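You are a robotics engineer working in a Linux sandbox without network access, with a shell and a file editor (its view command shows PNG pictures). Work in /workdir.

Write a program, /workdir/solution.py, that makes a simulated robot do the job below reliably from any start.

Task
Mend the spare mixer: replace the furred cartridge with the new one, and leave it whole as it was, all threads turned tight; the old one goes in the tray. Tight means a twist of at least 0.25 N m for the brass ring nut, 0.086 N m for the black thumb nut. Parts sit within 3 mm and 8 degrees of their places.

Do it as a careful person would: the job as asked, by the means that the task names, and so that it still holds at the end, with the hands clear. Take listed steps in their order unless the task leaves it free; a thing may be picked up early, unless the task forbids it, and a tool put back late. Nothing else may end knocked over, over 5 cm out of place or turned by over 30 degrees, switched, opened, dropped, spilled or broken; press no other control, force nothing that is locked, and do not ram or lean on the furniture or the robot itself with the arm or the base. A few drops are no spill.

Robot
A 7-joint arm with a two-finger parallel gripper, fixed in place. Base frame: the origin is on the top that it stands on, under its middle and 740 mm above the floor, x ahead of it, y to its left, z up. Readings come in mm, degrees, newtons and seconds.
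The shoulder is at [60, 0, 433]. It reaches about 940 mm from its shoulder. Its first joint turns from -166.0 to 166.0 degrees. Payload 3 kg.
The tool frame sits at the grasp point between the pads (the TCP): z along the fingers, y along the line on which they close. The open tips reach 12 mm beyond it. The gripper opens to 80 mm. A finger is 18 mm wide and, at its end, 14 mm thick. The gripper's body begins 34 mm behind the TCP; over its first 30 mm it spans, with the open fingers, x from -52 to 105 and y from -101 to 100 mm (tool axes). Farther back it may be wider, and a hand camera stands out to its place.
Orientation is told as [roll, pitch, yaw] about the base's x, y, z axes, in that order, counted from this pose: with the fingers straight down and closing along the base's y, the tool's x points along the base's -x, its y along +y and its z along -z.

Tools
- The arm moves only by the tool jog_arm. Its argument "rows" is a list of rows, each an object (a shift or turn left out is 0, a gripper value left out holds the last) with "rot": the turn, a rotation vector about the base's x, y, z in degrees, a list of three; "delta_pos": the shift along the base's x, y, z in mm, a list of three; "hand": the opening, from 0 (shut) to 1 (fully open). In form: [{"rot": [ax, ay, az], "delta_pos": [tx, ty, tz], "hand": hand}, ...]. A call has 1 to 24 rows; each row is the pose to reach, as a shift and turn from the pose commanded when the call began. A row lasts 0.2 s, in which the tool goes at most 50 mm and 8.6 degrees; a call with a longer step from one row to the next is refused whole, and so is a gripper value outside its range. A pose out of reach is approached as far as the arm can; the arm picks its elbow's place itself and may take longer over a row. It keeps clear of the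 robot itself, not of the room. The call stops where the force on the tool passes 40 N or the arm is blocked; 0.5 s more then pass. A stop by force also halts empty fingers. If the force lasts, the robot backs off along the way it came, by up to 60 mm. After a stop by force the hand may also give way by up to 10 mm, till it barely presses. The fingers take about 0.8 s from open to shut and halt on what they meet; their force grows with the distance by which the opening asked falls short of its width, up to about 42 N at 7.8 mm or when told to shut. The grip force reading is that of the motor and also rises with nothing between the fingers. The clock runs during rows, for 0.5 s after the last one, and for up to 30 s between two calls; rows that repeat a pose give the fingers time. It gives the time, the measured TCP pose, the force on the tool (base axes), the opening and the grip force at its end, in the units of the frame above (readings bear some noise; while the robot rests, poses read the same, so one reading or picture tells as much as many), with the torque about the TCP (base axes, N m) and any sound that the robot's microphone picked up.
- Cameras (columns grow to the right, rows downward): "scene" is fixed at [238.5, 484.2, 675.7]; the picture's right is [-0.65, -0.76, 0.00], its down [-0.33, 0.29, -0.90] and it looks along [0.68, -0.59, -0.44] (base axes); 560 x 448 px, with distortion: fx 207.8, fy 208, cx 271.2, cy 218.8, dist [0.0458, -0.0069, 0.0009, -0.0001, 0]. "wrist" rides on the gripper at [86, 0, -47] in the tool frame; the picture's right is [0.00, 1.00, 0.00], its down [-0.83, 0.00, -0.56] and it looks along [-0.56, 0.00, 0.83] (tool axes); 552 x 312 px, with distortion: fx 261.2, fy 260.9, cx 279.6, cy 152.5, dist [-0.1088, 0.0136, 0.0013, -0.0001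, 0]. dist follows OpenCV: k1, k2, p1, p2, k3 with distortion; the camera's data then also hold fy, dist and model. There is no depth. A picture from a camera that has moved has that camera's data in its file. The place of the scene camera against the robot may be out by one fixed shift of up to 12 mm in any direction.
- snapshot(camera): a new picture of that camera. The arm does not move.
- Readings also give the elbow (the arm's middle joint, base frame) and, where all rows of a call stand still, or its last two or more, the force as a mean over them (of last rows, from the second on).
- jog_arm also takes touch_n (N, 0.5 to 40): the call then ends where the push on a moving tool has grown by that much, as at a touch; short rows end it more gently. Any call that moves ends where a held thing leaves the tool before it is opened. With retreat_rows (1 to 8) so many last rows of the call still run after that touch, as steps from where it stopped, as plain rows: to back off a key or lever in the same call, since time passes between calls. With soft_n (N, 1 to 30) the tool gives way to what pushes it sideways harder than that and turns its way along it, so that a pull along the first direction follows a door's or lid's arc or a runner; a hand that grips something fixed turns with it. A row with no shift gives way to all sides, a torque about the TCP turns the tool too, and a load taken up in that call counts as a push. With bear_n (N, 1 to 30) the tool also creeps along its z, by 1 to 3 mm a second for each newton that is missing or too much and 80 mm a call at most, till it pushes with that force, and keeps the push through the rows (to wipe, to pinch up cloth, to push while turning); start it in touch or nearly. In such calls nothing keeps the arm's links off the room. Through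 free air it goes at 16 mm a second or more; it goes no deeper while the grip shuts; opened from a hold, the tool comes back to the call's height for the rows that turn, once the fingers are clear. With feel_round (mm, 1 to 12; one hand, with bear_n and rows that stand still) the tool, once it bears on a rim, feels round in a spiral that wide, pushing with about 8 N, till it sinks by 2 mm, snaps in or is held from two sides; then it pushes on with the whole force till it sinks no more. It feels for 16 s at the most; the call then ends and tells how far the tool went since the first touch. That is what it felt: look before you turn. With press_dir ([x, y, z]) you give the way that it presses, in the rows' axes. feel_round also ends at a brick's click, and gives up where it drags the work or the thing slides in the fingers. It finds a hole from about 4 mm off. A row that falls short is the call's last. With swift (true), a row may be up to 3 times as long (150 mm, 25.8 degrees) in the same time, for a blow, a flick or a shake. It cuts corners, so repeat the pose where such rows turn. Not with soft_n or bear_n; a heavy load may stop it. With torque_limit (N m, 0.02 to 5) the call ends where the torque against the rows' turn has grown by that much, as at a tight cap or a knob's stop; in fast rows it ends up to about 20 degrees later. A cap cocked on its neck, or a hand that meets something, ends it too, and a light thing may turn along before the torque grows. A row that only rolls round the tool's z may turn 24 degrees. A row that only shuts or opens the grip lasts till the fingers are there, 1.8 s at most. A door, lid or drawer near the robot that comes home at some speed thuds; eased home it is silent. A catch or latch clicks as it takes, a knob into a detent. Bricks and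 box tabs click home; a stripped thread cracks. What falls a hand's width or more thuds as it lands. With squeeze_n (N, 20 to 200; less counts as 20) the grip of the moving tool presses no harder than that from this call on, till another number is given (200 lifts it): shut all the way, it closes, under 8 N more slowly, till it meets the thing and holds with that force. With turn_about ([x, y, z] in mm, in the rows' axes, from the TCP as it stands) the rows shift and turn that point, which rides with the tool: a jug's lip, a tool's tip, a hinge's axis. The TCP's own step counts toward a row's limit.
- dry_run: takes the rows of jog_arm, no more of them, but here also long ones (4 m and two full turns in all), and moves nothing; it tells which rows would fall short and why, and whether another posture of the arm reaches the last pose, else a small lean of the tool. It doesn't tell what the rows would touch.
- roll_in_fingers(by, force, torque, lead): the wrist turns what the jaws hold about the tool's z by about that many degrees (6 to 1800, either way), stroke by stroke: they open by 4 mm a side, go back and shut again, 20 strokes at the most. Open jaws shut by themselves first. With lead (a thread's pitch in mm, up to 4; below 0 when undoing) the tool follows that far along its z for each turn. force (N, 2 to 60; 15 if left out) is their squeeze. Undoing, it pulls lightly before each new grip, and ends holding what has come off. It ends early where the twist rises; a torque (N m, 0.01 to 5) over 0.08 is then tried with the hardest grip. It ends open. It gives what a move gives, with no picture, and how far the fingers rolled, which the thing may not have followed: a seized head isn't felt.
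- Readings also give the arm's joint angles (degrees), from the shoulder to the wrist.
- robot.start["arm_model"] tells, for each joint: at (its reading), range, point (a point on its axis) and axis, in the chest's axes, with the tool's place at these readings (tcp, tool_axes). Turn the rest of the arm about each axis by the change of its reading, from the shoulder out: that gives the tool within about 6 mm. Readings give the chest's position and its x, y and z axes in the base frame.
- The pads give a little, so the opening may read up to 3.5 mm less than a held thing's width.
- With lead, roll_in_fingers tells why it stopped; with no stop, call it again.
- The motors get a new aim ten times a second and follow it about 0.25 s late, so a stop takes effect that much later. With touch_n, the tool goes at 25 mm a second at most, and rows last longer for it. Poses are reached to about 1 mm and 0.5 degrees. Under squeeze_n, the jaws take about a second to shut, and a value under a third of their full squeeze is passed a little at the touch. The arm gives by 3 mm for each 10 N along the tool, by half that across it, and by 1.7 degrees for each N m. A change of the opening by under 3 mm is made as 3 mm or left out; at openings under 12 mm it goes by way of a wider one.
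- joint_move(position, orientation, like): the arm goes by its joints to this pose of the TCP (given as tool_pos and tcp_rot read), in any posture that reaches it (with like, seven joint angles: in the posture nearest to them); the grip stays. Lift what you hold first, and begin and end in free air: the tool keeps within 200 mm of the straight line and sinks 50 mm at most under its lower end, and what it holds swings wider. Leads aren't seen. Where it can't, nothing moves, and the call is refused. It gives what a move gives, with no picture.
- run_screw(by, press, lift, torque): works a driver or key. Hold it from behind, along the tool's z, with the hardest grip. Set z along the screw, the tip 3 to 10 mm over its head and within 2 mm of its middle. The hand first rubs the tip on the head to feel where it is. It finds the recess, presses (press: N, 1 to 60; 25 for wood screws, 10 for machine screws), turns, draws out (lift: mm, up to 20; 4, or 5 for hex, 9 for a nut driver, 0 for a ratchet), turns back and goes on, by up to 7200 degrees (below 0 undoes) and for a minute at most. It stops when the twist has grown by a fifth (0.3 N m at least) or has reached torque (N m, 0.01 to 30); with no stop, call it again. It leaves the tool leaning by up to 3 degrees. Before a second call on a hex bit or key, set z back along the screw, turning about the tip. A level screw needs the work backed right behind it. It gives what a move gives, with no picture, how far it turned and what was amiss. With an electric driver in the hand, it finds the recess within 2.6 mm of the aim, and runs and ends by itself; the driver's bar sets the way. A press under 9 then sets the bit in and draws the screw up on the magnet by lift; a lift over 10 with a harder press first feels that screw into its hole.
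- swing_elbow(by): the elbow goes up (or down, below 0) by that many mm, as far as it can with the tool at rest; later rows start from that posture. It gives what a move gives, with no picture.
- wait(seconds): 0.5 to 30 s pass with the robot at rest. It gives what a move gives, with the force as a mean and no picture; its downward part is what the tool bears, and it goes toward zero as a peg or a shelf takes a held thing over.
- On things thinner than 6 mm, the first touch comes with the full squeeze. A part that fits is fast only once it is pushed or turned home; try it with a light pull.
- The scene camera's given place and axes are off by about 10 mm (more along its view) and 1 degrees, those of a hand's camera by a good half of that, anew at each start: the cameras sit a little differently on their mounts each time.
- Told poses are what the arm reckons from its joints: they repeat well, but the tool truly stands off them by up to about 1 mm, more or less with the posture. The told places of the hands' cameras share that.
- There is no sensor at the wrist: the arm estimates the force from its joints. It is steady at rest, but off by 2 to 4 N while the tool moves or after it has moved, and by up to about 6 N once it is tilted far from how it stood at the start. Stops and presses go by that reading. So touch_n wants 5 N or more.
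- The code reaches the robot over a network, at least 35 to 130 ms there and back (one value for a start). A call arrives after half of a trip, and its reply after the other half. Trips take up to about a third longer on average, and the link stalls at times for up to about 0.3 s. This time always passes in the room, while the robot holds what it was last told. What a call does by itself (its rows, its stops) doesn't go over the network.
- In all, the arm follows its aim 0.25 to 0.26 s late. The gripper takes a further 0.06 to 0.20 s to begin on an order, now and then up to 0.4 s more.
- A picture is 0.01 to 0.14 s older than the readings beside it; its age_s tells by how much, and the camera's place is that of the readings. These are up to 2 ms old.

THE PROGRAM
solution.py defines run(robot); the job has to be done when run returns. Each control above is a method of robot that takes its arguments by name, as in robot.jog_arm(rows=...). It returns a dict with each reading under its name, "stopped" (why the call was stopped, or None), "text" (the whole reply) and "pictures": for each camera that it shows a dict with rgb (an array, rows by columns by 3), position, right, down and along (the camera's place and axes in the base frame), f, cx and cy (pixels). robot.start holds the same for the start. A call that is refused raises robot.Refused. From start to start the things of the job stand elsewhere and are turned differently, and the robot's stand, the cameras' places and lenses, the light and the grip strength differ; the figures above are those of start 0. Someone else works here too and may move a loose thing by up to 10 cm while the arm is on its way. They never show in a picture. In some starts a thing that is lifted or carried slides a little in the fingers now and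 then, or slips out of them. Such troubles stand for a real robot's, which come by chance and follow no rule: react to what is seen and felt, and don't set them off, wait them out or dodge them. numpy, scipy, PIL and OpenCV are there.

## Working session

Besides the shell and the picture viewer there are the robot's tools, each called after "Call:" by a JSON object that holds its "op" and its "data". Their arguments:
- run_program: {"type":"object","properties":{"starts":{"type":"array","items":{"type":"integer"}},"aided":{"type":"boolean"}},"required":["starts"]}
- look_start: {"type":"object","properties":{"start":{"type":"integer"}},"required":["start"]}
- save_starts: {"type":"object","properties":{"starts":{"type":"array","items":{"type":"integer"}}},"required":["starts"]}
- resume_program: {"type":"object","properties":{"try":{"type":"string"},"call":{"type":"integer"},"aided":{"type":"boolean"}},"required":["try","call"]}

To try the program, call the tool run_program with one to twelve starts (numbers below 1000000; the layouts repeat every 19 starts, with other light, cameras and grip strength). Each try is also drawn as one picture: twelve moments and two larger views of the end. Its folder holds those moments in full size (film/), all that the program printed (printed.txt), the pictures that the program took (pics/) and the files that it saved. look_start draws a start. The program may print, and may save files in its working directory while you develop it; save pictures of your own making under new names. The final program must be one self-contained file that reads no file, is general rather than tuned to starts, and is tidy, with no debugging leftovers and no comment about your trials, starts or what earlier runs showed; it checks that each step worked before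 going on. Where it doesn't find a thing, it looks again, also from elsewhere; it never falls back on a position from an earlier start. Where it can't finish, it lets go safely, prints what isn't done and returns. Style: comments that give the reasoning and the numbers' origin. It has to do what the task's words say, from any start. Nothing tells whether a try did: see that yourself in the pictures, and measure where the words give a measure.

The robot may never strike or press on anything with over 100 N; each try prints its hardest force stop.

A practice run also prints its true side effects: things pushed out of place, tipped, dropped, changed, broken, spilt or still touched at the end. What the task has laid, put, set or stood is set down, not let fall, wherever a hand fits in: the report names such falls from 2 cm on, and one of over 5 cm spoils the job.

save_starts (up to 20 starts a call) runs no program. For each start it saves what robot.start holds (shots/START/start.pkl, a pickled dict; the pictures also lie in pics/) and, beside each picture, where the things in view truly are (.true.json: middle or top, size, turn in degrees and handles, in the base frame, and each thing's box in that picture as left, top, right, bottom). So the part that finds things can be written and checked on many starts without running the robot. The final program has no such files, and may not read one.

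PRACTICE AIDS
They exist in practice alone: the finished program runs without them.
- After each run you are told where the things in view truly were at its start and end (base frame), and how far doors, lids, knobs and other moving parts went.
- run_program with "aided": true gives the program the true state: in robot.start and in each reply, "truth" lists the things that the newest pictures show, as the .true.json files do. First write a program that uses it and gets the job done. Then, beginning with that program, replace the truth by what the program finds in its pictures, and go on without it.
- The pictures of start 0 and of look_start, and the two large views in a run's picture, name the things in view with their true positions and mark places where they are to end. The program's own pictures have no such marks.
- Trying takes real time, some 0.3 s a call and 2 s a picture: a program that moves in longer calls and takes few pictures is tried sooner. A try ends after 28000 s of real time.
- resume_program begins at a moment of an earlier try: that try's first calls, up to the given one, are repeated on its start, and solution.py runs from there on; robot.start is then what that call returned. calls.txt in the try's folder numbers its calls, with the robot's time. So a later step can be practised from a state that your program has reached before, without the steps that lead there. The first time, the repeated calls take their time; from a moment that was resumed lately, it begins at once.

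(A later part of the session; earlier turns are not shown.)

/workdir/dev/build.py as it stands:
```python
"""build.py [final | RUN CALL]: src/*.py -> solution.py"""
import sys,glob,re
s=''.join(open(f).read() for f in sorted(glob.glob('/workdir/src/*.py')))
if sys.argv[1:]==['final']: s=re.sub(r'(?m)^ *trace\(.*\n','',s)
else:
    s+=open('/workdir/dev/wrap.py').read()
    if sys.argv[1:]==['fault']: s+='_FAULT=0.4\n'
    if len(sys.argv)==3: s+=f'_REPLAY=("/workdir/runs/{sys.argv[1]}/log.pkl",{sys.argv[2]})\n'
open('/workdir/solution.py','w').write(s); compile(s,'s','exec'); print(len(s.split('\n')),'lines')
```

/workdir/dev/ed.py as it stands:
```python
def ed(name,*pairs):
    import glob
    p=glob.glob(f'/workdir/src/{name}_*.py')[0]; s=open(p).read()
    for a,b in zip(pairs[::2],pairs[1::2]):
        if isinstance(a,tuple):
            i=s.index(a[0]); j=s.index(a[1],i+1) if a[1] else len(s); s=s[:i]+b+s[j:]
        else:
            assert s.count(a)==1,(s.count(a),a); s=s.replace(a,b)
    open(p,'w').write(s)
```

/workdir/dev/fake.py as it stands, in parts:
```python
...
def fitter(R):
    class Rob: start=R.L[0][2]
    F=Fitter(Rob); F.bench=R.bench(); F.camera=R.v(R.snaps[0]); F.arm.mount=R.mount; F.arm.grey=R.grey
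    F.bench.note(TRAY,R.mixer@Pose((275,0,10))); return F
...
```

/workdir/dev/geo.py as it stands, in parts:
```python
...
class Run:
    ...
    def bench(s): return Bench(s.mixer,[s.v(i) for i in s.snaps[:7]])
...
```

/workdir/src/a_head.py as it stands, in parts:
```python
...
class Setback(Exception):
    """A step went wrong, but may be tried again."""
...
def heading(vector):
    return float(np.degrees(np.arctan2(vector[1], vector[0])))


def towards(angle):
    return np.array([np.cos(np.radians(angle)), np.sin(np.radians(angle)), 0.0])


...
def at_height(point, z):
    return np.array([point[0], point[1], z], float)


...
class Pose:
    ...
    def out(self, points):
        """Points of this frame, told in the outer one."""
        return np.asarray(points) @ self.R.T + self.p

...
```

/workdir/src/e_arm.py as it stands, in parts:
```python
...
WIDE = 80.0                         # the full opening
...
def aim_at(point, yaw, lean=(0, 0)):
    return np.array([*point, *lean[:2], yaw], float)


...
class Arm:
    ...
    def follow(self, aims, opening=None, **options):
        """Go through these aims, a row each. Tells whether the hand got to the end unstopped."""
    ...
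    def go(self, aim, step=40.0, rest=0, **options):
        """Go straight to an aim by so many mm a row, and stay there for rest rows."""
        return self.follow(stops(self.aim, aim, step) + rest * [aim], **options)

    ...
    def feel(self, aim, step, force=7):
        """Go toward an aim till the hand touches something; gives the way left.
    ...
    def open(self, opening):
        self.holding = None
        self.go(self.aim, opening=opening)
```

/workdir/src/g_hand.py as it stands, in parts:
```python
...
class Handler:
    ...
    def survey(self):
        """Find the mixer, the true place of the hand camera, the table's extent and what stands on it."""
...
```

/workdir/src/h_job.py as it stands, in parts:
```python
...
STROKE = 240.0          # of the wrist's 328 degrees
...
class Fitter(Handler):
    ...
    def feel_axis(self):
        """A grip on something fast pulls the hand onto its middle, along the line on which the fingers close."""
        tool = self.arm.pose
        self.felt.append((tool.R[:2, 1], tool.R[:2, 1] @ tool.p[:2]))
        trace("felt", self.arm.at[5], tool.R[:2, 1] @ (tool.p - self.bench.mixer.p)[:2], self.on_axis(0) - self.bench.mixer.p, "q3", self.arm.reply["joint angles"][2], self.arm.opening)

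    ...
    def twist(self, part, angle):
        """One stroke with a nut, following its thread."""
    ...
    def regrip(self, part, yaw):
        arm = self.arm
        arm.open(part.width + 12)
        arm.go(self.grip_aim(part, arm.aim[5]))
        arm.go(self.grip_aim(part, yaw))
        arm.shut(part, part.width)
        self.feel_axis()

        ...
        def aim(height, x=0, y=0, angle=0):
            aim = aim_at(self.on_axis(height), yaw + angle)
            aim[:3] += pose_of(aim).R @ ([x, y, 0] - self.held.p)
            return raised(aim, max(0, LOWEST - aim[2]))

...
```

```bash
cd /workdir && sed -n 270,530p src/g_hand.py
```

```text
        for _ in range(2):
            way = [arm.aim] + self.route(aim, max(arm.opening, opening or 0))
            if arm.follow([stop for a, b in zip(way, way[1:]) for stop in stops(a, b, 36)], opening):
                arm.straighten(self.room_here)
                if abs(arm.aim[2] - aim[2]) < 0.1 or arm.go(aim):
                    return
            blocked = arm.reply["stopped"]
            arm.unwind()
            if blocked:
                break
        arm.barred.append(aim)
        raise Setback("the hand was stopped on its way")

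    # ---- taking up and putting down

    def yaw_to_fit(self, held):
        """The hand's yaw over the mixer that turns a part held like this the mixer's way."""
        mixer = self.bench.mixer
        return easiest(mixer.yaw - (Pose(R=DOWN) @ held).yaw, mixer.p)

    def ready(self, part, aim):
        """Whether a part that is taken at this aim can go onto the mixer without a new grip."""
        pose = self.bench.where[part]
        wound = self.yaw_to_fit(pose_of(aim).inverse() @ pose) - easy_yaw(self.bench.mixer.p)
        return (pose.tilt < 3 and not aim[3:5].any() and abs(wound) < 150
                and np.linalg.norm(aim[:3] - pose.out(Z * part.grip)) < 2)

    def grasp_options(self, part, point, yaws, width):
        """(cost, aim) for the ways to get one grip. The hand may swing about the line on which it closes."""
        bench, pose = self.bench, self.bench.where[part]
        obstacles, own = bench.obstacles(part), pose.out(part.points)
        # However it swings, the tips go no deeper than with a straight hand, and not to the ground.
        floor = max(own[:, 2].min() + 1.5, (point[2] - 12) * (pose.tilt < 45))
        fingers = [Block(*np.sort([(-9, side * (width / 2 + 3), -30), (9, side * (width / 2 + 20), 12)], axis=0))
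                   for side in (-1, 1)]
        for yaw, swing in itertools.product(yaws, range(-45, 64, 3)):
            aim = aim_at(point, easiest(yaw, point), swing * towards(yaw + 90))
            aim = raised(aim, max(0, floor - pose_of(aim).out([(-9, 0, 12), (9, 0, 12)])[:, 2].min()))
            ledge = max(0, 1 - bench.under_fingers(aim, width + PLAY))      # like the board's edge
            aim = raised(aim, ledge)
            if ledge > 11 or bench.under_hand(aim) < 2.5:
                continue
            tool, gap = pose_of(aim), bench.gap(aim, obstacles, width + PLAY)
            if gap > 2 and all(block.distance(tool.into(own)) > 0 for block in (*fingers, PALM)):
                tilt, _ = self.righting(part, tool.inverse() @ pose)
                wound = abs(aim[5] - easy_yaw(point) + 20)
                yield (2 * tilt + 0.3 * abs(swing) + 0.02 * wound - 25 * self.ready(part, aim)
                       + 5 * ledge - 2 * min(gap, 12), aim)

    def gets_to(self, aim, opening, obstacles):
        """Whether the hand can come down to an aim, wide open till it is near."""
        way = ((aim, opening), (backed(aim, 25), opening), (backed(aim, 55), WIDE), (raised(backed(aim, 55), 40), WIDE))
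        return all(self.bench.room(stop, obstacles, width) > 2 for stop, width in way) and self.reaches(aim)

    def grasp(self, part):
        """The best aim for taking a part as it lies and its width there, or None.

        Next to something else it may be taken with the side of the pads, 5 mm off their middle.
        """
        obstacles = self.bench.obstacles(part)
        for (point, yaws, width), off in itertools.product(grips(part, self.bench.where[part]), (0, 5)):
            point = point + off * towards(heading(point - obstacles[cdist([point], obstacles).argmin()]))
            aims = (aim for _, aim in sorted(self.grasp_options(part, point, yaws, width), key=first)
                    if self.gets_to(aim, width + PLAY, obstacles))
            if best := list(itertools.islice(aims, 8)):
                return min(best, key=self.arm.joints.awkward), width
        return None

    def nudge(self, part):
        """The first and last aim of the best push with one open finger that gets a part more room, or None."""
        bench, pose = self.bench, self.bench.where[part]
        obstacles, bulk, middle = bench.obstacles(part), pose.out(part.bulk), pose.out(part.middle)
        floor = np.fmax(bulk[:, 2].min(), bench.level(middle))
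        hands = list(itertools.product((0, -0.6, 0.6), range(0, 360, 45), (-32, -20, 0, 20, 33, 45), (-1, 1)))
        options = []
        for bearing, length in itertools.product(bench.mixer.yaw + np.arange(0, 360, 15), NUDGES):
            push = length * towards(bearing)
            if bench.inland(middle + push) >= min(50, bench.inland(middle)) and not bench.blocks(part, push):
                freedom = cdist([(middle + push)[:2]], obstacles[:, :2]).min() + length
                options += [(10 * abs(aside) + angle % 90 + abs(swing) / 3 - freedom, push, aside, angle, swing, side)
                            for aside, angle, swing, side in hands]
        for _, push, aside, angle, swing, side in sorted(options, key=first):
            track = upright(at_height(middle, floor + 4 + abs(swing) / 10), heading(push))
            tip = track.out([track.into(bulk)[:, 0].min() - 14, aside * part.radius, 0])
            aim = aim_at(tip, easiest(track.yaw + angle, tip), swing * towards(track.yaw + angle + 90))
            aim[:3] -= pose_of(aim).R @ [0, side * (WIDE / 2 + 7), 12]
            way = np.linspace(aim, aim + aim_at(push, 0), 6)
            if (all(bench.room(stop, obstacles, WIDE) > 1.5 and bench.under_fingers(stop, WIDE) > 1.5 for stop in way)
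                    and self.gets_to(aim, WIDE, bench.obstacles()) and self.reaches(way[-1])):
                return aim, way[-1]
        return None

    def get_at(self, part):
        """The best grasp of a part, which is first pushed to where there is one."""
        for _ in range(TRIES):
            if grasp := self.grasp(part):
                return grasp
            if not (push := self.nudge(part)):
                break
            trace("nudge", part.name, push[0], push[1])
            self.travel(backed(push[0], 55), WIDE)
            if self.arm.feel(push[0], step=4) < 3:
                self.arm.feel(push[1], step=4)
            else:
                self.arm.barred.append(push[0])
            self.arm.go(backed(self.arm.aim, 55), step=15)
            self.locate(part)
        raise Setback(f"the hand can't get at the {part.name}")

    @staticmethod
    def righting(part, held):
        """The least tilt with which a part held like this can be put down, and the hand's swing for it."""
        swings = np.arange(-72, 73, 2)
        ups = (turn(np.outer(swings, Y)) @ DOWN)[:, 2].T
        tilts = np.degrees(np.arccos(np.clip(held.R[:, 2] @ ups, -1, 1)))
        clear = (HAND_CORNERS @ ups).min(0) > (held.out(part.points) @ ups).min(0) + 4
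        # What can't be stood up at once is laid squarely on its side; else it may rock back over.
        costs = np.where((tilts > 55) & (part is not LEVER), 90 + np.abs(tilts - 90), tilts)
        return min(zip(costs[clear], swings[clear]), key=lambda option: option[0] + abs(option[1]) / 5)

    def close_on(self, part, aim, width):
        """Go the last bit to an aim, stopping at any touch, and shut the fingers on the part."""
        arm = self.arm
        arm.settle(arm.aim)
        if arm.feel(aim, step=4, force=8) > 2.5:
            raise Setback(f"the fingers met something over the {part.name}")
        arm.shut(part, width)
        trace("grip", part.name, arm.opening, arm.at - aim)
        self.held = arm.pose.inverse() @ self.bench.where[part]
        self.held.p[1] -= self.held.out(part.middle)[1]     # the fingers centre it

    def pick(self, part):
        """Take up a loose part, keeping it in view on the way down."""
        arm, bench = self.arm, self.bench
        aim, width = self.get_at(part)
        trace("pick", part.name, aim, width)
        self.travel(backed(aim, 55), WIDE)
        for distance, opening in ((40, WIDE), (30, width + PLAY)):
            shift = self.confirm(part) @ bench.where[part].inverse()
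            bench.note(part, shift @ bench.where[part])
            aim = aim_of(shift @ pose_of(aim), aim[5])
            arm.go(backed(aim, distance), opening=opening)
        try:
            self.close_on(part, aim, width)
        except Setback:
            arm.barred.append(aim)
            raise
        if not arm.go(backed(arm.aim, 40), step=10):
            raise Setback(f"the {part.name} is caught on something")

    def free_spots(self):
        """(cost, spot) for parking a part: near the mixer, yet with room all round for the hand and for rolling."""
        bench, found = self.bench, []
        spots = bench.board.out([(x, y, 0) for x in range(-235, 320, 15) for y in range(-180, 241, 15)])
        for spot, level, inland in zip(spots, bench.levels(spots), bench.inland(spots)):
            way, reach = apart(spot, bench.mixer.p), apart(spot, SHOULDER)
            lacks = [130 - inland, 160 - STAND[0].distance([spot]), 170 - way, abs(reach - 510) - 140]
            if level in (0, BOARD_TOP) and 310 < reach < 720:
                found.append((way / 10 + np.maximum(0, lacks).sum() / 3, at_height(spot, level)))
        return found

    def set_down_aim(self, spots, margin, tips):
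        """The aim that stands the held part on the best of these (cost, spot) that leaves room.

        The ground has to be even for margin round its foot. tips are angles by which the
        hand may lean outward to reach farther.
        """
        bench, part, width = self.bench, self.arm.holding, self.arm.width
        obstacles, load = bench.obstacles(part), self.load()
        tilt, swing = self.righting(part, self.held)
        # A lever that lands on its tip will lie down backward from there.
        margin, lead = (45, 55) if self.nose_down(aim_at((0, 0, 0), 0, swing * Y)) else (margin, 0)
        rim = circle(part.radius + margin)
        spots = [(cost, spot) for cost, spot in spots if np.all(bench.levels(spot + rim) == spot[2])]
        yaws = [(abs(angle) / 10, self.yaw_to_fit(self.held) + angle) for angle in range(-180, 180, 30)]
        options = [(cost + turned + abs(wrap(yaw - easy_yaw(spot) + 20)) / 30 + 2 * tip, spot, yaw, tip)
                   for cost, spot in spots for turned, yaw in yaws for tip in tips]
        best, aim = np.inf, None
        for cost, spot, yaw, tip in sorted(options, key=first):
            if cost > best:
                break
            lean = swing * towards(yaw + 90) - tip * towards(heading(spot - SHOULDER) + 90)
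            attitude = pose_of(aim_at(spot, yaw, lean)).R @ self.held.R
            rest = part.resting(attitude, spot + lead * at_height(attitude[:, 2], 0))
            option = aim_of(rest @ self.held.inverse(), easy_yaw(spot))
            drop = max(0, -bench.under_fingers(option, WIDE))       # where the fingertips land first
            option = raised(option, drop)
            near = pose_of(option).into(obstacles[np.abs(obstacles - spot).max(1) < 150])
            gap = min(bench.gap(option, obstacles, width + PLAY),
                      *(block.distance(near) * 8 / margin for block in load))
            cost += 2 * max(0, GAP - gap) + 5 * drop
            if cost < best and swing:       # the next grip will be straight, or lean the other way if it still lies
                again = aim_at(option[:3], option[5], -0.3 * option[3:5] * (tilt > 45))
                cost += 40 * (not self.gets_to(again, WIDE, obstacles))
            if (cost < best and gap > 6 and drop < 9 and bench.under_hand(option) > 3
                    and self.reaches(option) and not self.arm.joints.awkward(option)
                    and all(bench.gap(raised(option, by), obstacles, width, load) > 6 for by in range(30, 160, 25))):
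                best, aim = cost, option
        if aim is None:
            raise Trouble(f"there is no room to put the {part.name} down")
        trace("put", part.name, aim, best)
        return aim

    def nose_down(self, aim):
        """Whether the hand holds the lever, and so that at this aim it would land on its tip."""
        return self.arm.holding is LEVER and (pose_of(aim) @ self.held).R[2, 0] < -0.3

    def lay_flat(self):
        """Roll the lever down over its tip, on which it has landed. It turns in the fingers as they straighten."""
        arm, start = self.arm, self.arm.aim
        pose = arm.pose @ self.held
        tip = min(pose.out(LEVER.points), key=lambda point: point[2])
        hinge = np.cross(pose.R[:, 2], Z)
        hinge *= pose.tilt / np.linalg.norm(hinge)
        arc = [aim_at(tip + turn(hinge * share) @ (start[:3] - tip) - Z, start[5], start[3:5] * max(0, 1 - 2 * share))
               for share in np.linspace(0, 1, 30)]
        arm.follow([stop for stop in arc if stop[2] > tip[2] + 24])
        arm.go(aim_at(at_height(arm.aim, tip[2] + 13), start[5]), step=2)
        self.held = arm.pose.inverse() @ LEVER.resting(turn(hinge) @ pose.R, at_height(arm.aim, tip[2]))

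    def put_down(self, spots, margin=8, tips=(0,), into=None):
        """Stand the held part on one of these spots, going by touch for the last bit, and let go."""
        arm, bench, part = self.arm, self.bench, self.arm.holding
        for _ in range(2):
            aim = self.set_down_aim(spots, margin, tips)
            self.travel(raised(aim, 45))
            if self.check_hold():
                break
        if into and apart(self.confirm(into).p, bench.where[into].p) > 2 * margin:
            self.missed = into
            raise Setback(f"the {into.name} has been moved")
        arm.feel(raised(aim, -2), step=2, force=6)
        if self.nose_down(aim):
            self.lay_flat()
        pose = arm.pose @ self.held
        middle = pose.out(part.middle)
        attitude = turn(Z * pose.yaw) if pose.tilt < 20 else pose.R
        bench.note(part, part.resting(attitude, at_height(middle, bench.level(middle))))
        trace("down", part.name, arm.at - aim, arm.force[2], bench.where[part].p)
        if abs(self.held.R[1, 2]) > 0.8:        # held by its ends, it is still on its side
            self.tip_over(part)
        self.let_go()
        arm.open(WIDE)

    def tip_over(self, part):
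        """Open the fingers and, with one of them against its upper edge, tip the part over onto its foot."""
        arm, pose = self.arm, self.bench.where[part]
        arm.open(WIDE)
        arm.go(aim_at(pose.out(part.middle) + Z * (part.radius / 2 + 12), arm.aim[5]), step=5)
        arm.go(arm.aim - aim_at(at_height(pose.R[:, 2], 0) * (WIDE / 2 + 5), 0), step=4, touch_n=8)

    def let_go(self):
        """Open the fingers and draw them off what they held."""
        arm, self.held = self.arm, None
        arm.open(max(arm.opening, arm.width + PLAY))
        arm.go(backed(arm.aim, 50), step=15)
```

```bash
cd /workdir && cat > solution.py <<'EOF'
def run(robot):
    print(robot.start["text"])
EOF
grep -n "felt\|pull\|lower\|!!" runs/042_start171/trace.txt | sed -n 25,90p | cut -c1-170
```

```text
55:131 244s felt 191.20 -0.05 [0.18 -0.09 0.00] q3 35.50 46.00
56:132 245s pull 0.30 0.00 -11.50
57:137 252s felt -49.10 0.02 [0.14 -0.07 0.00] q3 -8.20 46.00
58:138 256s felt 191.10 0.26 [0.17 -0.10 0.00] q3 35.00 46.00
59:139 257s pull -0.30 3.20 -1.60
72:164 301s felt 135.20 -0.03 [0.18 -0.10 0.00] q3 1.10 8.80
84:193 347s lower new cartridge (0 0 0) 109.80 (-1.40 -1.00 0.10) [0.20 0.71 -1.20 0.07 -0.07 -0.16]
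101:235 405s lower ring nut (0 0 0) 121.40 (-2.20 -0.10 -0.60) [-0.59 0.11 0.21 0.04 -0.20 0.02]
102:236 408s felt -49.10 0.19 [0.21 -0.10 0.00] q3 -40.80 46.00
103:237 409s pull 0.00 0.00 -11.60
104:242 416s felt 191.10 -0.06 [0.16 -0.07 0.00] q3 2.80 46.20
105:243 419s felt -49.30 0.23 [0.16 -0.04 0.00] q3 -41.20 46.20
106:247 426s felt 191.00 -0.03 [0.15 -0.02 0.00] q3 1.80 46.00
107:248 429s felt -49.10 0.05 [0.13 -0.00 0.00] q3 -41.30 46.00
108:252 435s felt 190.90 0.08 [0.15 -0.01 0.00] q3 2.00 45.80
109:253 438s felt -49.10 0.12 [0.17 -0.03 0.00] q3 -41.50 45.80
110:257 444s felt 191.10 0.20 [0.21 -0.05 0.00] q3 1.50 46.00
111:258 448s felt -48.50 0.02 [0.16 -0.02 0.00] q3 -41.40 46.50
112:262 454s felt 191.00 -0.10 [0.15 0.01 0.00] q3 1.30 46.20
113:263 458s felt -48.60 0.16 [0.14 0.01 0.00] q3 -41.50 46.50
114:267 463s felt 91.00 -0.12 [0.14 -0.00 0.00] q3 -16.40 45.00
115:268 475s !! roll_in_fingers ft_torque: [0.29, -0.05, -0.22] | fingers rolled: 1.0 | strokes: 2 | stopped: the twist at the wrist rose to the torque asked for
125:297 518s lower collar (0 0 0) 119.10 (-1.40 -2.00 0.30) [0.63 0.10 -0.40 0.14 0.42 0.12]
126:302 526s !! jog_arm ft_torque: [0.16, -0.04, 0.21] | heard: snap
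139:337 572s lower lever (0 0 0) 145.90 (0.40 -0.30 -0.30) [0.34 0.02 -0.10 0.31 -0.18 0.21]
149:368 613s lower thumb nut (0 0 0) 169.60 (-0.60 -1.40 -0.80) [-0.23 0.20 0.27 -0.12 0.08 0.02]
150:369 616s felt -49.00 0.26 [0.15 -0.00 0.00] q3 -39.70 17.00
151:370 617s pull 1.47 4.70 -0.40
152:375 624s felt 190.90 -0.16 [0.13 0.02 0.00] q3 3.10 16.50
153:376 627s felt -49.10 0.47 [0.20 0.05 0.00] q3 -38.80 16.50
154:377 628s pull 1.37 0.00 -12.80
155:382 635s felt 190.90 -0.10 [0.18 0.08 0.00] q3 3.80 17.00
156:383 638s felt -49.00 0.37 [0.22 0.10 0.00] q3 -38.40 17.00
157:387 644s felt 191.20 0.18 [0.21 0.10 0.00] q3 5.00 17.00
158:388 647s felt -49.30 0.17 [0.24 0.11 0.00] q3 -37.20 17.00
159:392 653s felt 191.00 -0.06 [0.24 0.10 0.00] q3 2.70 16.50
160:393 656s felt -49.10 0.17 [0.24 0.11 0.00] q3 -37.20 16.50
161:397 662s felt 191.10 0.26 [0.33 0.04 0.00] q3 3.00 17.00
162:398 665s felt -48.90 0.21 [0.32 0.04 0.00] q3 -38.40 17.00
163:402 671s felt 190.80 0.26 [0.38 -0.03 0.00] q3 3.60 17.00
164:403 674s felt -49.20 0.36 [0.36 -0.03 0.00] q3 -38.60 17.00
165:407 679s felt 91.00 -0.31 [0.37 -0.07 0.00] q3 -13.30 17.00
166:408 691s !! roll_in_fingers ft_torque: [-0.03, -0.04, 0.0] | fingers rolled: 2.0 | strokes: 2 | stopped: the twist at the wrist rose to the torque asked for
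```

Call:
{"op": "resume_program", "data": {"try": "041_start171", "call": 268, "aided": true}}

```text
start 171: the program ran to its end; ended at 470 s after 0 calls; force stops 1, the hardest at 40 N; side effects: mixer nut is still touched; picture: runs/043_start171/film.png
truly, at the start (base frame, mm): new cartridge middle [655.0, 203.0, 40.0], turned 30.0 degrees; chrome tap lever middle [490.0, 222.0, 161.0], turned 45.0 degrees; chrome collar middle [467.0, 198.0, 127.0], turned 45.0 degrees; black thumb nut middle [467.0, 198.0, 174.0], turned 45.0 degrees; tray top [661.0, 392.0, 14.0], turned 45.0 degrees; spare mixer middle [489.0, 220.0, 67.0], turned 45.0 degrees; tap parts board middle [488.0, 219.0, 5.0], turned 45.0 degrees; tap leaflet middle [181.0, 379.0, 133.0], turned 27.0 degrees
truly, at the end (base frame, mm): new cartridge middle [468.0, 200.0, 135.0], turned 45.0 degrees; chrome tap lever middle [419.0, 65.0, 25.0], turned 45.0 degrees; brass ring nut middle [467.0, 199.0, 125.0], turned 76.0 degrees; chrome collar middle [576.0, 330.0, 24.0], turned 105.0 degrees; black thumb nut middle [533.0, 372.0, 17.0], turned 18.0 degrees; furred cartridge middle [662.0, 393.0, 54.0], turned 45.0 degrees; tray top [661.0, 393.0, 14.0], turned 45.0 degrees; spare mixer middle [489.0, 221.0, 67.0], turned 45.0 degrees; tap parts board middle [488.0, 219.0, 5.0], turned 45.0 degrees; tray middle [661.0, 393.0, 24.0], turned 45.0 degrees; tap leaflet middle [181.0, 379.0, 133.0], turned 27.0 degrees
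time_s: 470.2
tool_pos: [467.7, 198.3, 141.8]
tcp_rot: [-0.2, -0.1, -46.1]
contact_force: [-1.9, -2.4, -0.2]
ft_torque: [0.14, 0.06, 0.09]
opening: 45.2
grip_force: 35.8
joint angles: [75.5, 29.9, -41.4, 140.7, 51.4, 24.8, 35.5]
elbow: [166.0, 191.0, 676.0]
joints allow a turn about the tool's z of: [90.0, -330.0]
chest position: [-0.1, 0.0, 432.9]
chest axes: [[1.0, 0.0, 0.0], [0.0, 1.0, 0.0], [0.0, 0.0, 1.0]]
stops so far: 1, the hardest at 40 N
stopped in row 13: the force on the tool passed its limit at 40 N (the readings are from after the stop); the commanded pose is now the measured one
```

```bash
cd /workdir && python dev/build.py final; grep -n "lever\|SETBACK\|!!\|INJECT" runs/040_start1002/trace.txt | grep -v "sight\|confirm" | cut -c1-190 | sed -n 1,110p
```

```text
1995 lines
27:62 113s INJECT thumb nut
28:63 115s !! jog_arm ft_torque: [0.09, 0.22, -0.05] | heard: thud | INJECTED: left the tool
29:63 115s SETBACK the thumb nut has slipped out of the fingers
51:113 195s grip lever 39.30 [0.57 0.14 -0.30 0.21 0.07 0.40]
53:115 199s put lever [441.6 335.9 13.8 0.00 0.00 75.5] 21.81
54:115 199s INJECT lever
55:116 201s !! jog_arm ft_torque: [0.25, -0.06, 0.09] | heard: thud | INJECTED: left the tool
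56:116 201s SETBACK the lever has slipped out of the fingers
59:127 212s seated lever 0.53 (0.00 0.97) [-7.54 -2.04 36.4] 49.15 -1.26
62:130 246s examine lever [0.49] [517.9 242.5 38.4] 1.09 -150.76
65:135 269s examine lever [0.49 0.55] [465.0 207.5 41.2] 28.92 52.28
66:135 269s nudge lever [445.6 209.6 51.6 -31.8 -31.9 135.1] [396.1 160.0 51.6 -31.8 -31.9 135.1]
69:144 321s examine lever [0.68] [458.5 167.7 55.4] 169.37 59.71
72:146 337s examine lever [0.79 0.71] [453.6 167.5 34.6] 0.00 70.92
73:146 337s nudge lever [402.9 103.4 50.6 0.00 0.00 -29.9] [425.3 142.4 50.6 0.00 0.00 -29.9]
76:153 380s examine lever [0.57] [460.1 223.9 10.8] 30.23 85.87
79:156 407s examine lever [0.52 0.49] [449.2 214.4 22.4] 25.78 77.68
80:156 407s pick lever [458.9 270.7 26.0 -38.1 8.32 77.7] 16
83:168 447s grip lever 16.20 [-0.68 0.19 0.21 0.01 0.06 0.15]
84:169 448s SETBACK the lever has shifted in the fingers
85:170 448s hold lever 0.36 -5.92 free 0.41 [-1.80 0.35 4.29] 0.89 False
86:170 448s put lever [486.8 360.1 32.4 -8.52 8.45 45.3] 17.65
87:173 453s hold lever 0.23 -3.77 free 0.32 [2.31 0.28 -42.4] 59.92 False
88:173 453s put lever [486.8 360.1 32.4 -8.52 8.45 45.3] 17.65
89:175 455s hold lever 0.24 -3.59 free 0.31 [2.32 0.29 -42.5] 59.51 False
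90:178 463s down lever [0.62 0.01 8.71 -0.22 0.20 0.04] 0.20 [452.4 324.8 0.00]
93:185 471s examine lever [0.55] [471.6 322.1 19.9] 90.00 33.56
96:188 485s examine lever [0.63 0.66] [471.5 321.7 21.6] 90.00 36.33
100:197 515s !! jog_arm ft_torque: [0.21, 0.14, -0.19] | heard: pop
142:289 673s INJECT new cartridge
143:290 677s SETBACK the new cartridge has slipped out of the fingers
190:401 890s !! roll_in_fingers ft_torque: [0.12, 0.16, -0.12] | fingers rolled: 2.0 | strokes: 2 | stopped: the twist at the wrist rose to the torque asked for
198:424 918s INJECT collar
199:425 920s SETBACK the collar has slipped out of the fingers
214:462 981s !! jog_arm ft_torque: [0.22, 0.38, 0.03] | heard: snap
220:476 994s pick lever [465.1 330.4 36.5 0.00 0.00 36.3] 21.60
223:485 1006s grip lever 20.80 [-0.08 -0.04 0.24 -0.06 0.08 -0.03]
224:486 1007s put lever [451.8 324.8 36.6 0.00 -0.00 45.1] 17.65
225:489 1010s hold lever 0.77 -0.12 free 0.79 [-3.99 0.26 4.81] 0.42 False
226:490 1016s down lever [0.21 0.31 -0.05 -0.14 -0.00 -0.07] 3.10 [459.7 317.5 21.6]
229:498 1026s examine lever [0.62] [462.4 316.7 19.9] 90.00 45.74
232:502 1040s examine lever [0.61 0.63] [462.0 316.7 20.0] 90.00 46.37
233:502 1040s pick lever [454.2 324.2 34.9 0.00 0.00 46.4] 21.60
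236:513 1065s grip lever 20.80 [0.01 -0.21 -0.54 -0.28 -0.01 0.03]
237:514 1066s put lever [451.7 324.7 34.1 0.00 -0.00 45.1] 17.65
238:517 1068s hold lever 0.77 0.94 free 0.89 [-3.48 0.08 3.24] 0.16 False
239:518 1074s down lever [0.07 0.17 0.55 -0.28 -0.00 0.00] 0.30 [459.6 317.3 20.0]
242:526 1084s examine lever [0.57] [467.3 312.2 19.9] 90.00 48.21
245:529 1098s examine lever [0.63 0.75] [467.3 312.1 20.7] 90.00 50.23
246:529 1098s pick lever [459.0 319.0 35.6 0.00 0.00 50.2] 21.60
249:540 1126s grip lever 20.80 [-0.39 -0.42 -0.60 -0.32 -0.38 0.07]
250:541 1127s put lever [451.5 324.5 34.9 0.00 -0.00 45.1] 17.65
251:544 1129s hold lever 0.74 0.34 free 0.91 [-3.51 0.14 3.88] 0.25 True
252:544 1129s put lever [472.8 410.7 57.9 0.00 -0.00 -14.9] 33.51
253:548 1136s hold lever 0.80 5.01 free 0.81 [0.52 0.36 -2.77] 0.44 False
254:551 1148s !! jog_arm ft_torque: [-0.25, -0.1, -0.05] | stopped in row 7: the force on the tool passed its limit at 51 N (the readings are from after the stop); the commanded pose is now 
255:551 1148s down lever [-6.81 -26.4 -24.4 0.18 -0.46 -0.34] -1.10 [466.0 384.3 0.00]
259:559 1166s examine lever [0.76] [464.4 373.7 19.8] 90.00 -15.45
262:562 1174s examine lever [0.77 0.60] [464.2 373.5 19.8] 90.00 -14.87
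263:562 1174s pick lever [467.0 384.0 34.7 0.00 0.00 -14.9] 21.60
266:573 1204s grip lever 20.80 [0.64 -0.13 0.63 -0.07 0.12 0.17]
267:574 1205s put lever [452.3 325.3 35.3 0.00 -0.00 45.3] 17.65
268:577 1209s hold lever 0.69 -0.58 free 0.82 [-5.19 0.56 7.59] 0.80 True
269:577 1209s put lever [449.0 321.3 45.2 0.00 -0.00 44.5] 17.67
270:580 1212s hold lever 0.80 0.05 free 0.91 [2.10 -0.13 -2.81] 0.62 False
271:581 1217s down lever [0.29 -0.27 -1.46 -0.14 0.28 0.24] 0.50 [459.7 317.0 22.4]
274:589 1227s examine lever [0.81] [427.8 341.0 21.2] 173.80 46.30
277:592 1238s examine lever [0.79 0.73] [427.6 340.3 22.6] 173.22 46.46
278:592 1238s pick lever [428.3 341.4 15.2 13.0 -12.4 46.5] 39.40
281:603 1264s grip lever 39.90 [-0.77 -0.53 0.21 -0.15 -0.15 -0.37]
282:604 1266s put lever [405.5 265.2 88.8 -69.5 19.0 74.7] 36.76
283:605 1270s !! jog_arm ft_torque: [0.33, -0.02, 0.14] | stopped in row 10: the held thing left the tool; the commanded pose is now the measured one
284:605 1270s SETBACK the lever has slipped out of the fingers
287:611 1279s examine lever [0.72] [359.5 324.6 19.9] 90.00 56.16
290:614 1297s examine lever [0.80 0.71] [359.8 324.5 20.2] 90.00 54.86
291:614 1297s pick lever [368.7 318.3 35.1 0.00 0.00 54.9] 21.60
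294:625 1324s grip lever 20.80 [0.28 -0.63 0.06 0.05 -0.28 -0.26]
295:626 1326s put lever [451.7 324.7 35.5 -0.00 0.00 44.8] 17.66
296:629 1328s hold lever 0.72 0.66 free 0.81 [-0.38 -0.26 -0.48] 0.30 False
297:630 1334s down lever [0.14 0.34 -0.25 -0.07 -0.35 -0.00] 1.10 [444.5 332.8 20.2]
300:638 1344s examine lever [0.64] [436.2 346.0 19.9] 90.00 36.35
303:641 1358s examine lever [0.65 0.74] [436.2 346.2 20.3] 90.00 36.89
304:641 1358s pick lever [442.7 337.6 35.2 0.00 0.00 36.9] 21.60
307:651 1389s grip lever 20.80 [0.35 0.03 0.32 0.06 -0.08 -0.09]
308:652 1390s put lever [452.1 325.1 35.6 0.00 0.00 45.0] 17.66
309:655 1393s hold lever 0.73 0.39 free 0.88 [-3.49 -0.20 3.78] 0.51 True
310:655 1393s put lever [516.1 389.0 53.8 0.00 0.00 104.7] 35.83
311:659 1400s hold lever 0.86 0.01 free 0.87 [0.02 -0.01 0.00] 0.25 False
312:662 1410s !! jog_arm ft_torque: [0.16, -0.07, -0.16] | stopped in row 5: the force on the tool passed its limit at 54 N (the readings are from after the stop); the commanded pose is now 
313:662 1410s down lever [-28.0 -7.59 -18.2 0.49 -0.29 -0.10] 0.50 [488.1 381.4 0.00]
316:667 1416s examine lever [0.58] [501.3 392.7 24.4] 92.67 86.35
319:670 1424s examine lever [0.77 0.75] [479.4 379.6 19.9] 90.00 104.86
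320:670 1424s pick lever [489.8 382.3 34.8 0.00 0.00 104.9] 21.60
323:679 1453s grip lever 20.80 [0.30 -0.10 -0.01 0.19 0.05 0.04]
324:680 1454s put lever [451.8 324.8 35.1 0.00 0.00 45.1] 17.65
325:683 1458s hold lever 0.79 0.73 free 0.82 [0.38 -0.29 -0.95] 0.40 False
326:684 1465s down lever [0.52 1.02 -0.20 -0.00 -0.14 -0.14] 0.50 [444.8 333.5 20.0]
329:692 1474s examine lever [0.58] [435.6 349.4 15.7] 94.68 38.43
332:696 1488s examine lever [0.68 0.74] [435.6 346.5 19.8] 90.00 36.40
333:696 1488s pick lever [442.0 337.8 34.7 0.00 0.00 36.4] 21.60
336:704 1514s grip lever 20.80 [-0.12 -0.20 0.08 0.12 -0.16 0.10]
337:705 1515s put lever [451.8 324.8 35.1 0.00 0.00 45.2] 17.65
338:708 1518s hold lever 0.64 4.26 free 0.91 [0.44 -0.34 -0.32] 0.29 False
339:710 1524s down lever [0.15 0.25 0.60 0.14 -0.28 0.10] 6.00 [444.4 332.8 19.8]
342:718 1534s examine lever [0.56] [426.9 345.6 19.4] 102.11 35.43
345:720 1546s examine lever [0.65 0.74] [435.2 346.9 20.4] 90.00 36.70
346:720 1546s pick lever [441.7 338.2 35.3 0.00 0.00 36.7] 21.60
349:731 1579s grip lever 20.80 [-0.04 0.27 -0.32 0.30 0.10 0.10]
350:732 1580s !! jog_arm ft_torque: [0.17, 0.17, -0.16] | stopped in row 5: the held thing left the tool; the commanded pose is now the measured one
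351:732 1580s SETBACK the lever has slipped out of the fingers
```

```bash
cd /workdir && cat src/b_models.py; grep -n "def grips" -A48 src/f_bench.py
```

```text
# ---------------------------------------------------------------- the things
# Sizes are measured from pictures. The mixer's frame has its origin on the table under
# the axis of the body and x along the spout; a part's frame has it in the part's foot.

def lifted(solids, z):
    """The same solids, z higher."""
    solids = [copy.copy(solid) for solid in solids]
    for solid in solids:
        solid.pose = Pose(Z * z) @ solid.pose
    return solids


BOARD_TOP = 10.0
BOARD = Block((-260, -100, 0), (320, 100, BOARD_TOP), blunt=8)
BODY = [Block((-53.4, -59.1, BOARD_TOP), (104.9, 59.1, 34.6), blunt=3),
        Round((34.6, 29.2), (36, 27.2), (113.3, 27.3)),
        Round((20, 11.2), (117.4, 11.2), pose=Pose(Z * 67.2, turn(Y * 78.5)))]
NECK = Round((113.3, 20.8), (124.8, 20.8), bore=18.4)
NOZZLE = Round((64, 10), (80, 10), pose=Pose(104 * X))
TRAY_FLOOR = 4.0
LEAFLET = Block((-210, 0, -40), (210, 297, 0), pose=Pose(Z * 7, turn(X * 60)))      # an A3 sheet on an easel


def hull_points(solids):
    """Points along the solids' edges and down their round sides."""
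    points = [solid.edges(1e3 * towards(yaw), 6)[0] for solid in solids for yaw in (0, 45, 90, 135)]
    return np.unique(np.vstack(points).round(1), axis=0)


class Part:
    """A loose thing. The first solid of its shape is its bulk.

    colour names its paint (see View.paint) and seat the height of its foot in the mixer.
    The fingers take it with the TCP grip above its foot and then read width. ways are
    the hand's yaws against the part in which they can. shape is what to look for, if
    not all of its solids.
    """

    def __init__(self, name, colour, solids, seat=0.0, grip=0.0, width=0.0, ways=range(0, 360, 15), shape=None):
        self.name, self.colour, self.solids = name, colour, solids
        self.seat, self.grip, self.width, self.ways = seat, grip, width, ways
        self.shape = shape or solids
        self.points, self.bulk = hull_points(solids), self.shape[0].edges(1e3 * X, 1)[0]
        self.middle = 27 * Z if LUG in solids else ((self.bulk.min(0) + self.bulk.max(0)) / 2).round(1)
        self.radius = np.ptp(self.bulk[:, :2], axis=0).min() / 2
        self.span = np.linalg.norm(self.points - self.middle, axis=1).max()

    def resting(self, attitude, spot):
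        """Its pose in this attitude with its middle over spot and its lowest point at spot's height."""
        return Pose(at_height(spot - attitude @ self.middle, spot[2] - np.min(self.points @ attitude[2])),
                    attitude)


CARTRIDGE = [Round((0, 17.3), (35.7, 17.3)), Round((35.7, 12.7), (47.8, 12.7)), Round((67.4, 2.4), (80, 2.4))]
STEM = Block((-4.6, -4, 47.8), (4.6, 4, 67.4))
LUG = Block((16.8, -2.7, 21), (20.6, 2.7, 31.5))

STUD_TIP = 175.0
LOWEST = STUD_TIP - 34 + 0.2        # of the TCP over the stud, since the palm is 34 mm behind it

THUMB_NUT = Part("thumb nut", "black", [Round((0, 9.1), (12.7, 9.1), (14.1, 7.6), hollow=3)],
                 seat=167.2, grip=13.6, width=17)
LEVER = Part("lever", "chrome",
             [Round((0, 19.9), (17.3, 19.9), (21.6, 16.2), bore=2.7, hollow=4.8),
              Block((18, -8.1, -4), (87.5, 8.1, 0), pose=Pose(Z * 13.3, turn(Y * -10.2)))],
             seat=146, grip=14, width=39.4, ways=(0, 20, 40, 140, 160, 180, 200, 220, 320, 340))
COLLAR = Part("collar", "chrome", [Round((0, 27.3), (22.7, 27.3), (28.7, 21.7), bore=13.5, hollow=25)],
              seat=113.3, grip=22, width=52.1)
RING_NUT = Part("ring nut", "brass", [Round((0, 23.9), (16, 23.9), bore=13.1, hollow=21)],
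                seat=116.6, grip=21, width=45.7)
OLD, NEW = (Part(name, colour, CARTRIDGE + [STEM, LUG], seat=95, grip=62, width=8.5,
                 ways=(90, -90, 0, 180), shape=CARTRIDGE + [Round((47.8, 5), (67.4, 5))])
            for name, colour in (("furred cartridge", "fur"), ("new cartridge", "deep blue")))
TRAY = Part("tray", "red",
            [Block(*np.sort([side * np.array([x, y, 0]), (38 * side, 64.4 * side, 27.6)], axis=0))
             for x, y in ((35.5, -64.4), (-38, 62)) for side in (-1, 1)],
            shape=[Block((-38, -64.4, 4.3), (38, 64.4, 27.6), blunt=12), Block((-25, -50, 0), (25, 50, 5))])
MIXER = Part("mixer", "slate", BODY + [NECK, NOZZLE], shape=BODY)
GREY = COLLAR, LEVER, THUMB_NUT
WHOLE = BODY + [solid for part in GREY for solid in lifted(part.solids, part.seat)]


def entry(part):
    """The height at which a part's foot meets the mixer: the neck for a cartridge, else the stud."""
    return NECK.z[-1] if LUG in part.solids else STUD_TIP


def grips(part, pose):
    """The ways to hold a part as it lies: (point, the hand's yaws, width). All but the first are makeshifts."""
    yaws = heading(pose.R[:, 2]) + np.array([0, 180]) if 20 < pose.tilt < 160 else pose.yaw + np.array(part.ways)
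    if pose.tilt < 45 or LUG in part.solids:
        yield pose.out(Z * part.grip), yaws, part.width
    else:       # upside down it is taken high, where the hand can swing farthest to turn it over
        yield pose.out(-5 * Z if pose.tilt > 160 and part in (COLLAR, RING_NUT) else part.middle), yaws, part.width
    if LUG in part.solids:          # by its body
        yield pose.out(part.middle), yaws if pose.tilt > 20 else range(0, 360, 15), 2 * part.radius
    elif 60 < pose.tilt < 120:      # by its ends, above its hollow
        yield pose.out(part.middle) + Z * (part.radius - 5), yaws + 90, 2 * part.middle[2]
    elif part is LEVER:             # by its handle
        yield pose.out([55, 0, 17]), pose.yaw + np.array([0, 180]), 16


def finger_solids(opening):
    half = opening / 2
    boxes = [((-10, -0.5, -10), (10, 15, 13)), ((-12, 8, -22), (12, 24, -10)), ((-12, 14, -40), (12, 32, -22))]
    return [Block(*np.sort([(x, side * (half + y), z) for x, y, z in box], axis=0))
            for box in boxes for side in (-1, 1)]
```

```bash
cd /workdir && ls -la runs/040_start1002/ | head; python - <<'EOF'
import sys
sys.path.insert(0,'/workdir/dev')
from ed import ed
ed('h', '''        """One stroke with a nut, following its thread."""''', '''        """One stroke with a nut, following its thread. Tells whether it ran to its end."""''',
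'''        if not arm.follow([arm.aim + way * row / rows for row in range(1, rows + 1)]):
            raise Setback(f"the {part.name} jams")
        self.feel_axis()
''', '''        if done := arm.follow([arm.aim + way * row / rows for row in range(1, rows + 1)]):
            self.feel_axis()
        return done
''',
'''            self.regrip(part, start)
            self.twist(part, -STROKE)
        self.regrip(part, start - 100)''', '''            self.regrip(part, start)
            if not self.twist(part, -STROKE):
                break
        self.regrip(part, start - 100)''',
'''    except (Trouble, Setback, robot.Refused) as trouble:''', '''    except failures as trouble:''',
'''        with contextlib.suppress(Trouble, Setback, robot.Refused):''', '''        with contextlib.suppress(*failures):''',
'''    try:
        fitter.survey()''', '''    failures = Trouble, Setback, robot.Refused, ValueError      # the last comes from a picture with nothing to fit
    try:
        fitter.survey()''')
ed('g', '''        """Open the fingers and, with one of them against its upper edge, tip the part over onto its foot."""
        arm, pose = self.arm, self.bench.where[part]
        arm.open(WIDE)
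        arm.go(aim_at(pose.out(part.middle) + Z * (part.radius / 2 + 12), arm.aim[5]), step=5)
        arm.go(arm.aim - aim_at(at_height(pose.R[:, 2], 0) * (WIDE / 2 + 5), 0), step=4, touch_n=8)
''', '''        """Open the fingers and, with one of them against its top, tip the part over onto its foot.

        The finger rises as it pushes. Otherwise its friction would hold the part down, and that would only slide.
        """
        arm, pose = self.arm, self.bench.where[part]
        push, half = -towards(heading(pose.R[:, 2])), part.middle[2]
        start = aim_at(at_height(arm.aim, pose.out(part.middle)[2] + part.radius / 4 + 12), arm.aim[5])
        arm.open(WIDE)
        for leg in (0 * push, push * (WIDE / 2 - half - 2), push * (WIDE / 2 + 2 * half) + Z * 0.8 * part.radius):
            if arm.feel(start + aim_at(leg, 0), step=4) > 3:
                break
''')
EOF
python dev/build.py 040_start1002 490
```

```text
total 97684
drwxr-xr-x   4 agent agent     4096 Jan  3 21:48 .
drwxr-xr-x 213 agent agent    12288 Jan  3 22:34 ..
-rw-r--r--   1 agent agent    20465 Jan  1  1970 calls.txt
drwxr-xr-x   2 agent agent     4096 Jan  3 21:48 film
-rw-r--r--   1 agent agent  1296448 Jan  1  1970 film.png
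-rw-r--r--   1 agent agent 98519108 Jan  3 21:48 log.pkl
drwxr-xr-x   2 agent agent    20480 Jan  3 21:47 pics
-rw-r--r--   1 agent agent      502 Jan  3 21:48 printed.txt
-rw-r--r--   1 agent agent   105173 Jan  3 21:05 solution.py
2080 lines
```

```bash
cd /workdir && cat > dev/mini_tip.py <<'EOF'
import numpy as np
def run(robot):
    r=robot.start; p=np.array(r['tool_pos']); push=np.array([.707,-.707,0]); Z=np.array([0,0,1.])
    def lever(r): return [(t['name'],t.get('middle'),t.get('size')) for t in r.get('truth',[]) if 'lever' in t['name']]
    print(p, r['opening'])
    robot.jog_arm(rows=[{'hand':1}])
    start=np.array([p[0],p[1],20+5+12]); cur=p
    for leg in (0*push,push*(40-10.8-2),push*(40+21.6)+Z*16):
        d=start+leg-cur; n=int(np.linalg.norm(d)/4)+1
        r=robot.jog_arm(rows=[{'delta_pos':(d*k/n).tolist()} for k in range(1,n+1)],touch_n=7); cur=start+leg
        print(r['tool_pos'],r['stopped'])
    robot.jog_arm(rows=[{'delta_pos':[0,0,20*k]} for k in range(1,6)])
    r=robot.snapshot(camera='wrist'); print(lever(r))
EOF
cp dev/mini_tip.py solution.py
```

```text
(no output)
```

Call:
{"op": "resume_program", "data": {"try": "040_start1002", "call": 490, "aided": true}}

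```text
start 1002: the program ran to its end; ended at 1023 s after 6 calls; force stops 0; side effects: none; picture: runs/044_start1002/film.png
truly, at the start (base frame, mm): new cartridge middle [681.0, 216.0, 50.0], turned 105.0 degrees; chrome tap lever middle [526.0, 186.0, 161.0], turned 45.0 degrees; chrome collar middle [502.0, 163.0, 127.0], turned 45.0 degrees; black thumb nut middle [502.0, 163.0, 174.0], turned 45.0 degrees; tray top [697.0, 357.0, 14.0], turned 45.0 degrees; spare mixer middle [524.0, 185.0, 67.0], turned 45.0 degrees; tap parts board middle [523.0, 184.0, 5.0], turned 45.0 degrees; tray middle [697.0, 357.0, 24.0], turned 45.0 degrees; tap leaflet middle [238.0, 439.0, 133.0], turned 59.0 degrees
truly, at the end (base frame, mm): chrome tap lever middle [477.0, 349.0, 15.0], turned 49.0 degrees; chrome collar middle [503.0, 163.0, 127.0], turned 90.0 degrees; furred cartridge middle [697.0, 358.0, 54.0], turned 45.0 degrees; tray top [697.0, 357.0, 14.0], turned 45.0 degrees; spare mixer middle [525.0, 185.0, 67.0], turned 45.0 degrees; tap parts board middle [524.0, 184.0, 5.0], turned 45.0 degrees; tray middle [697.0, 357.0, 24.0], turned 45.0 degrees; tap leaflet middle [238.0, 439.0, 133.0], turned 59.0 degrees
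[452.  325.3  36.9] 20.8
[452.0, 325.4, 36.8] None
[471.1, 306.0, 36.7] None
[477.8, 299.2, 41.2] stopped in row 4: the force on the tool changed by as much as was asked; the commanded pose now lies on the row's line, as far along as the tool got
[('chrome tap lever', None, [107.0, 40.0, 30.0])]
```

```bash
cd /workdir && ls runs/044_start1002/pics | tail -3
```

```text
546_wrist.json
546_wrist.png
```

View /workdir/runs/044_start1002/film.png

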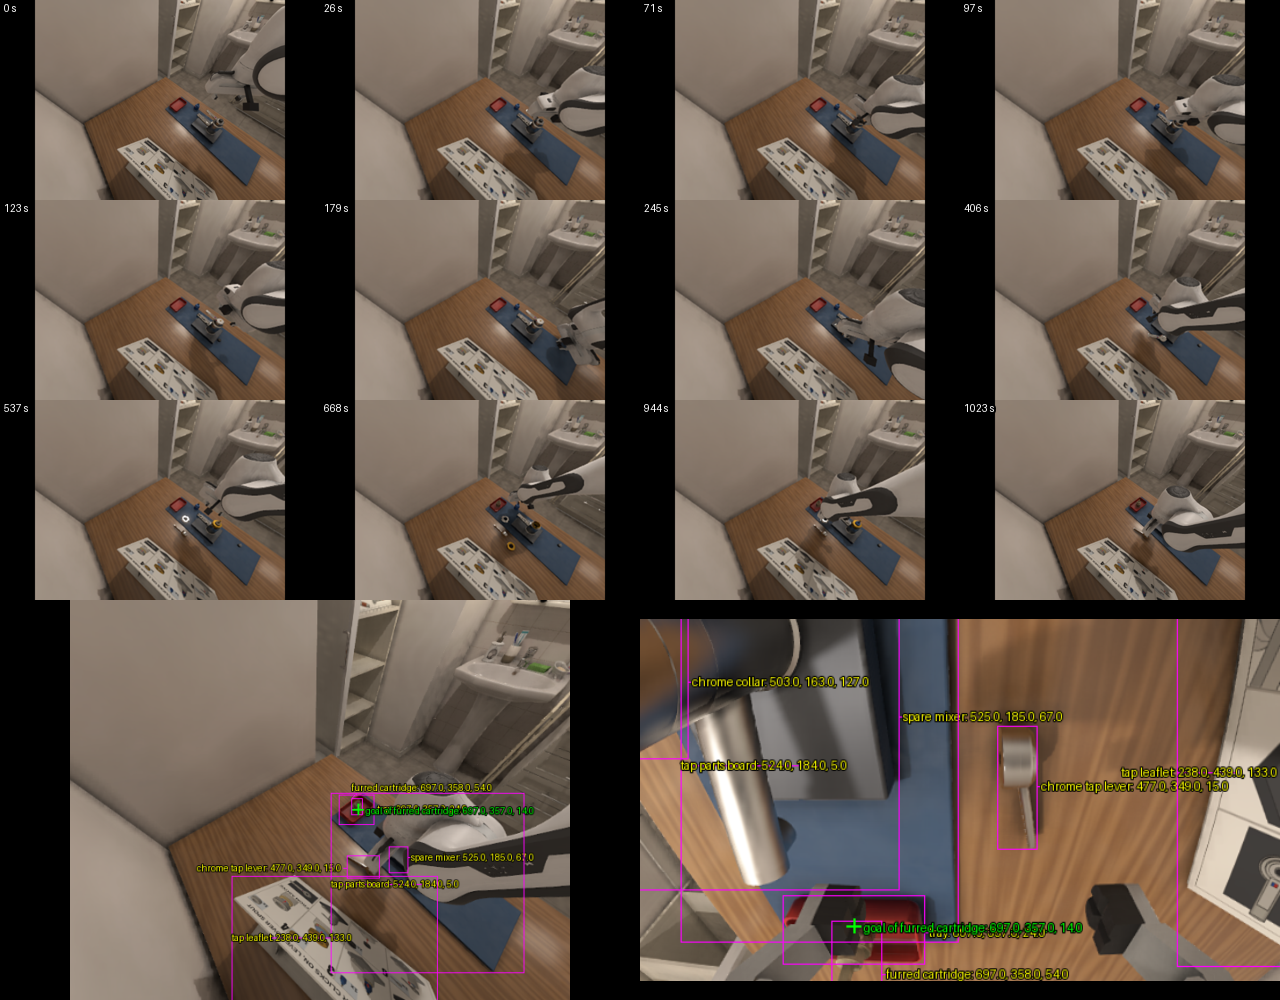

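```bash
cd /workdir && grep -n "def room\|def gap" -A14 src/f_bench.py | head -60; cat > dev/mini_tip.py <<'EOF'
import numpy as np
def run(robot):
    r=robot.start; p=np.array(r['tool_pos']); push=np.array([.707,-.707,0]); Z=np.array([0,0,1.])
    d=-push*45+np.array([.707,.707,0])*40
    robot.jog_arm(rows=[{'delta_pos':[0,0,10]},{'delta_pos':(d/2+Z*10).tolist()},{'delta_pos':(d+Z*10).tolist()},{'delta_pos':(d+Z*4).tolist()},{'delta_pos':(d+Z*0).tolist()}]); p=p+d
    robot.jog_arm(rows=[{'hand':1}])
    start=np.array([p[0],p[1],20+5+12]); cur=p
    for leg in (0*push,push*(40-10.8-2),push*(40+21.6)+Z*16):
        d=start+leg-cur; n=int(np.linalg.norm(d)/4)+1
        r=robot.jog_arm(rows=[{'delta_pos':(d*k/n).tolist()} for k in range(1,n+1)],touch_n=7); cur=start+leg
        print(r['tool_pos'],r['stopped'])
    robot.jog_arm(rows=[{'delta_pos':[0,0,20*k]} for k in range(1,4)])
    r=robot.snapshot(camera='wrist')
EOF
cp dev/mini_tip.py solution.py
```

```text
170:    def gap(aim, obstacles, opening, load=()):
171-        """The least gap between the obstacles and the hand with its fingers and the blocks of its load."""
172-        tool = pose_of(aim)
173-        near = tool.into(obstacles[np.sum((obstacles - tool.out(-100 * Z)) ** 2, 1) < 230 ** 2])
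174-        return min(block.distance(near) for block in (*HAND, *finger_solids(opening), *load))
175-
176:    def room(self, aim, *others):
177-        """That gap, or the one under the hand's body if it is less."""
178-        return min(self.under_hand(aim), self.gap(aim, *others))
```

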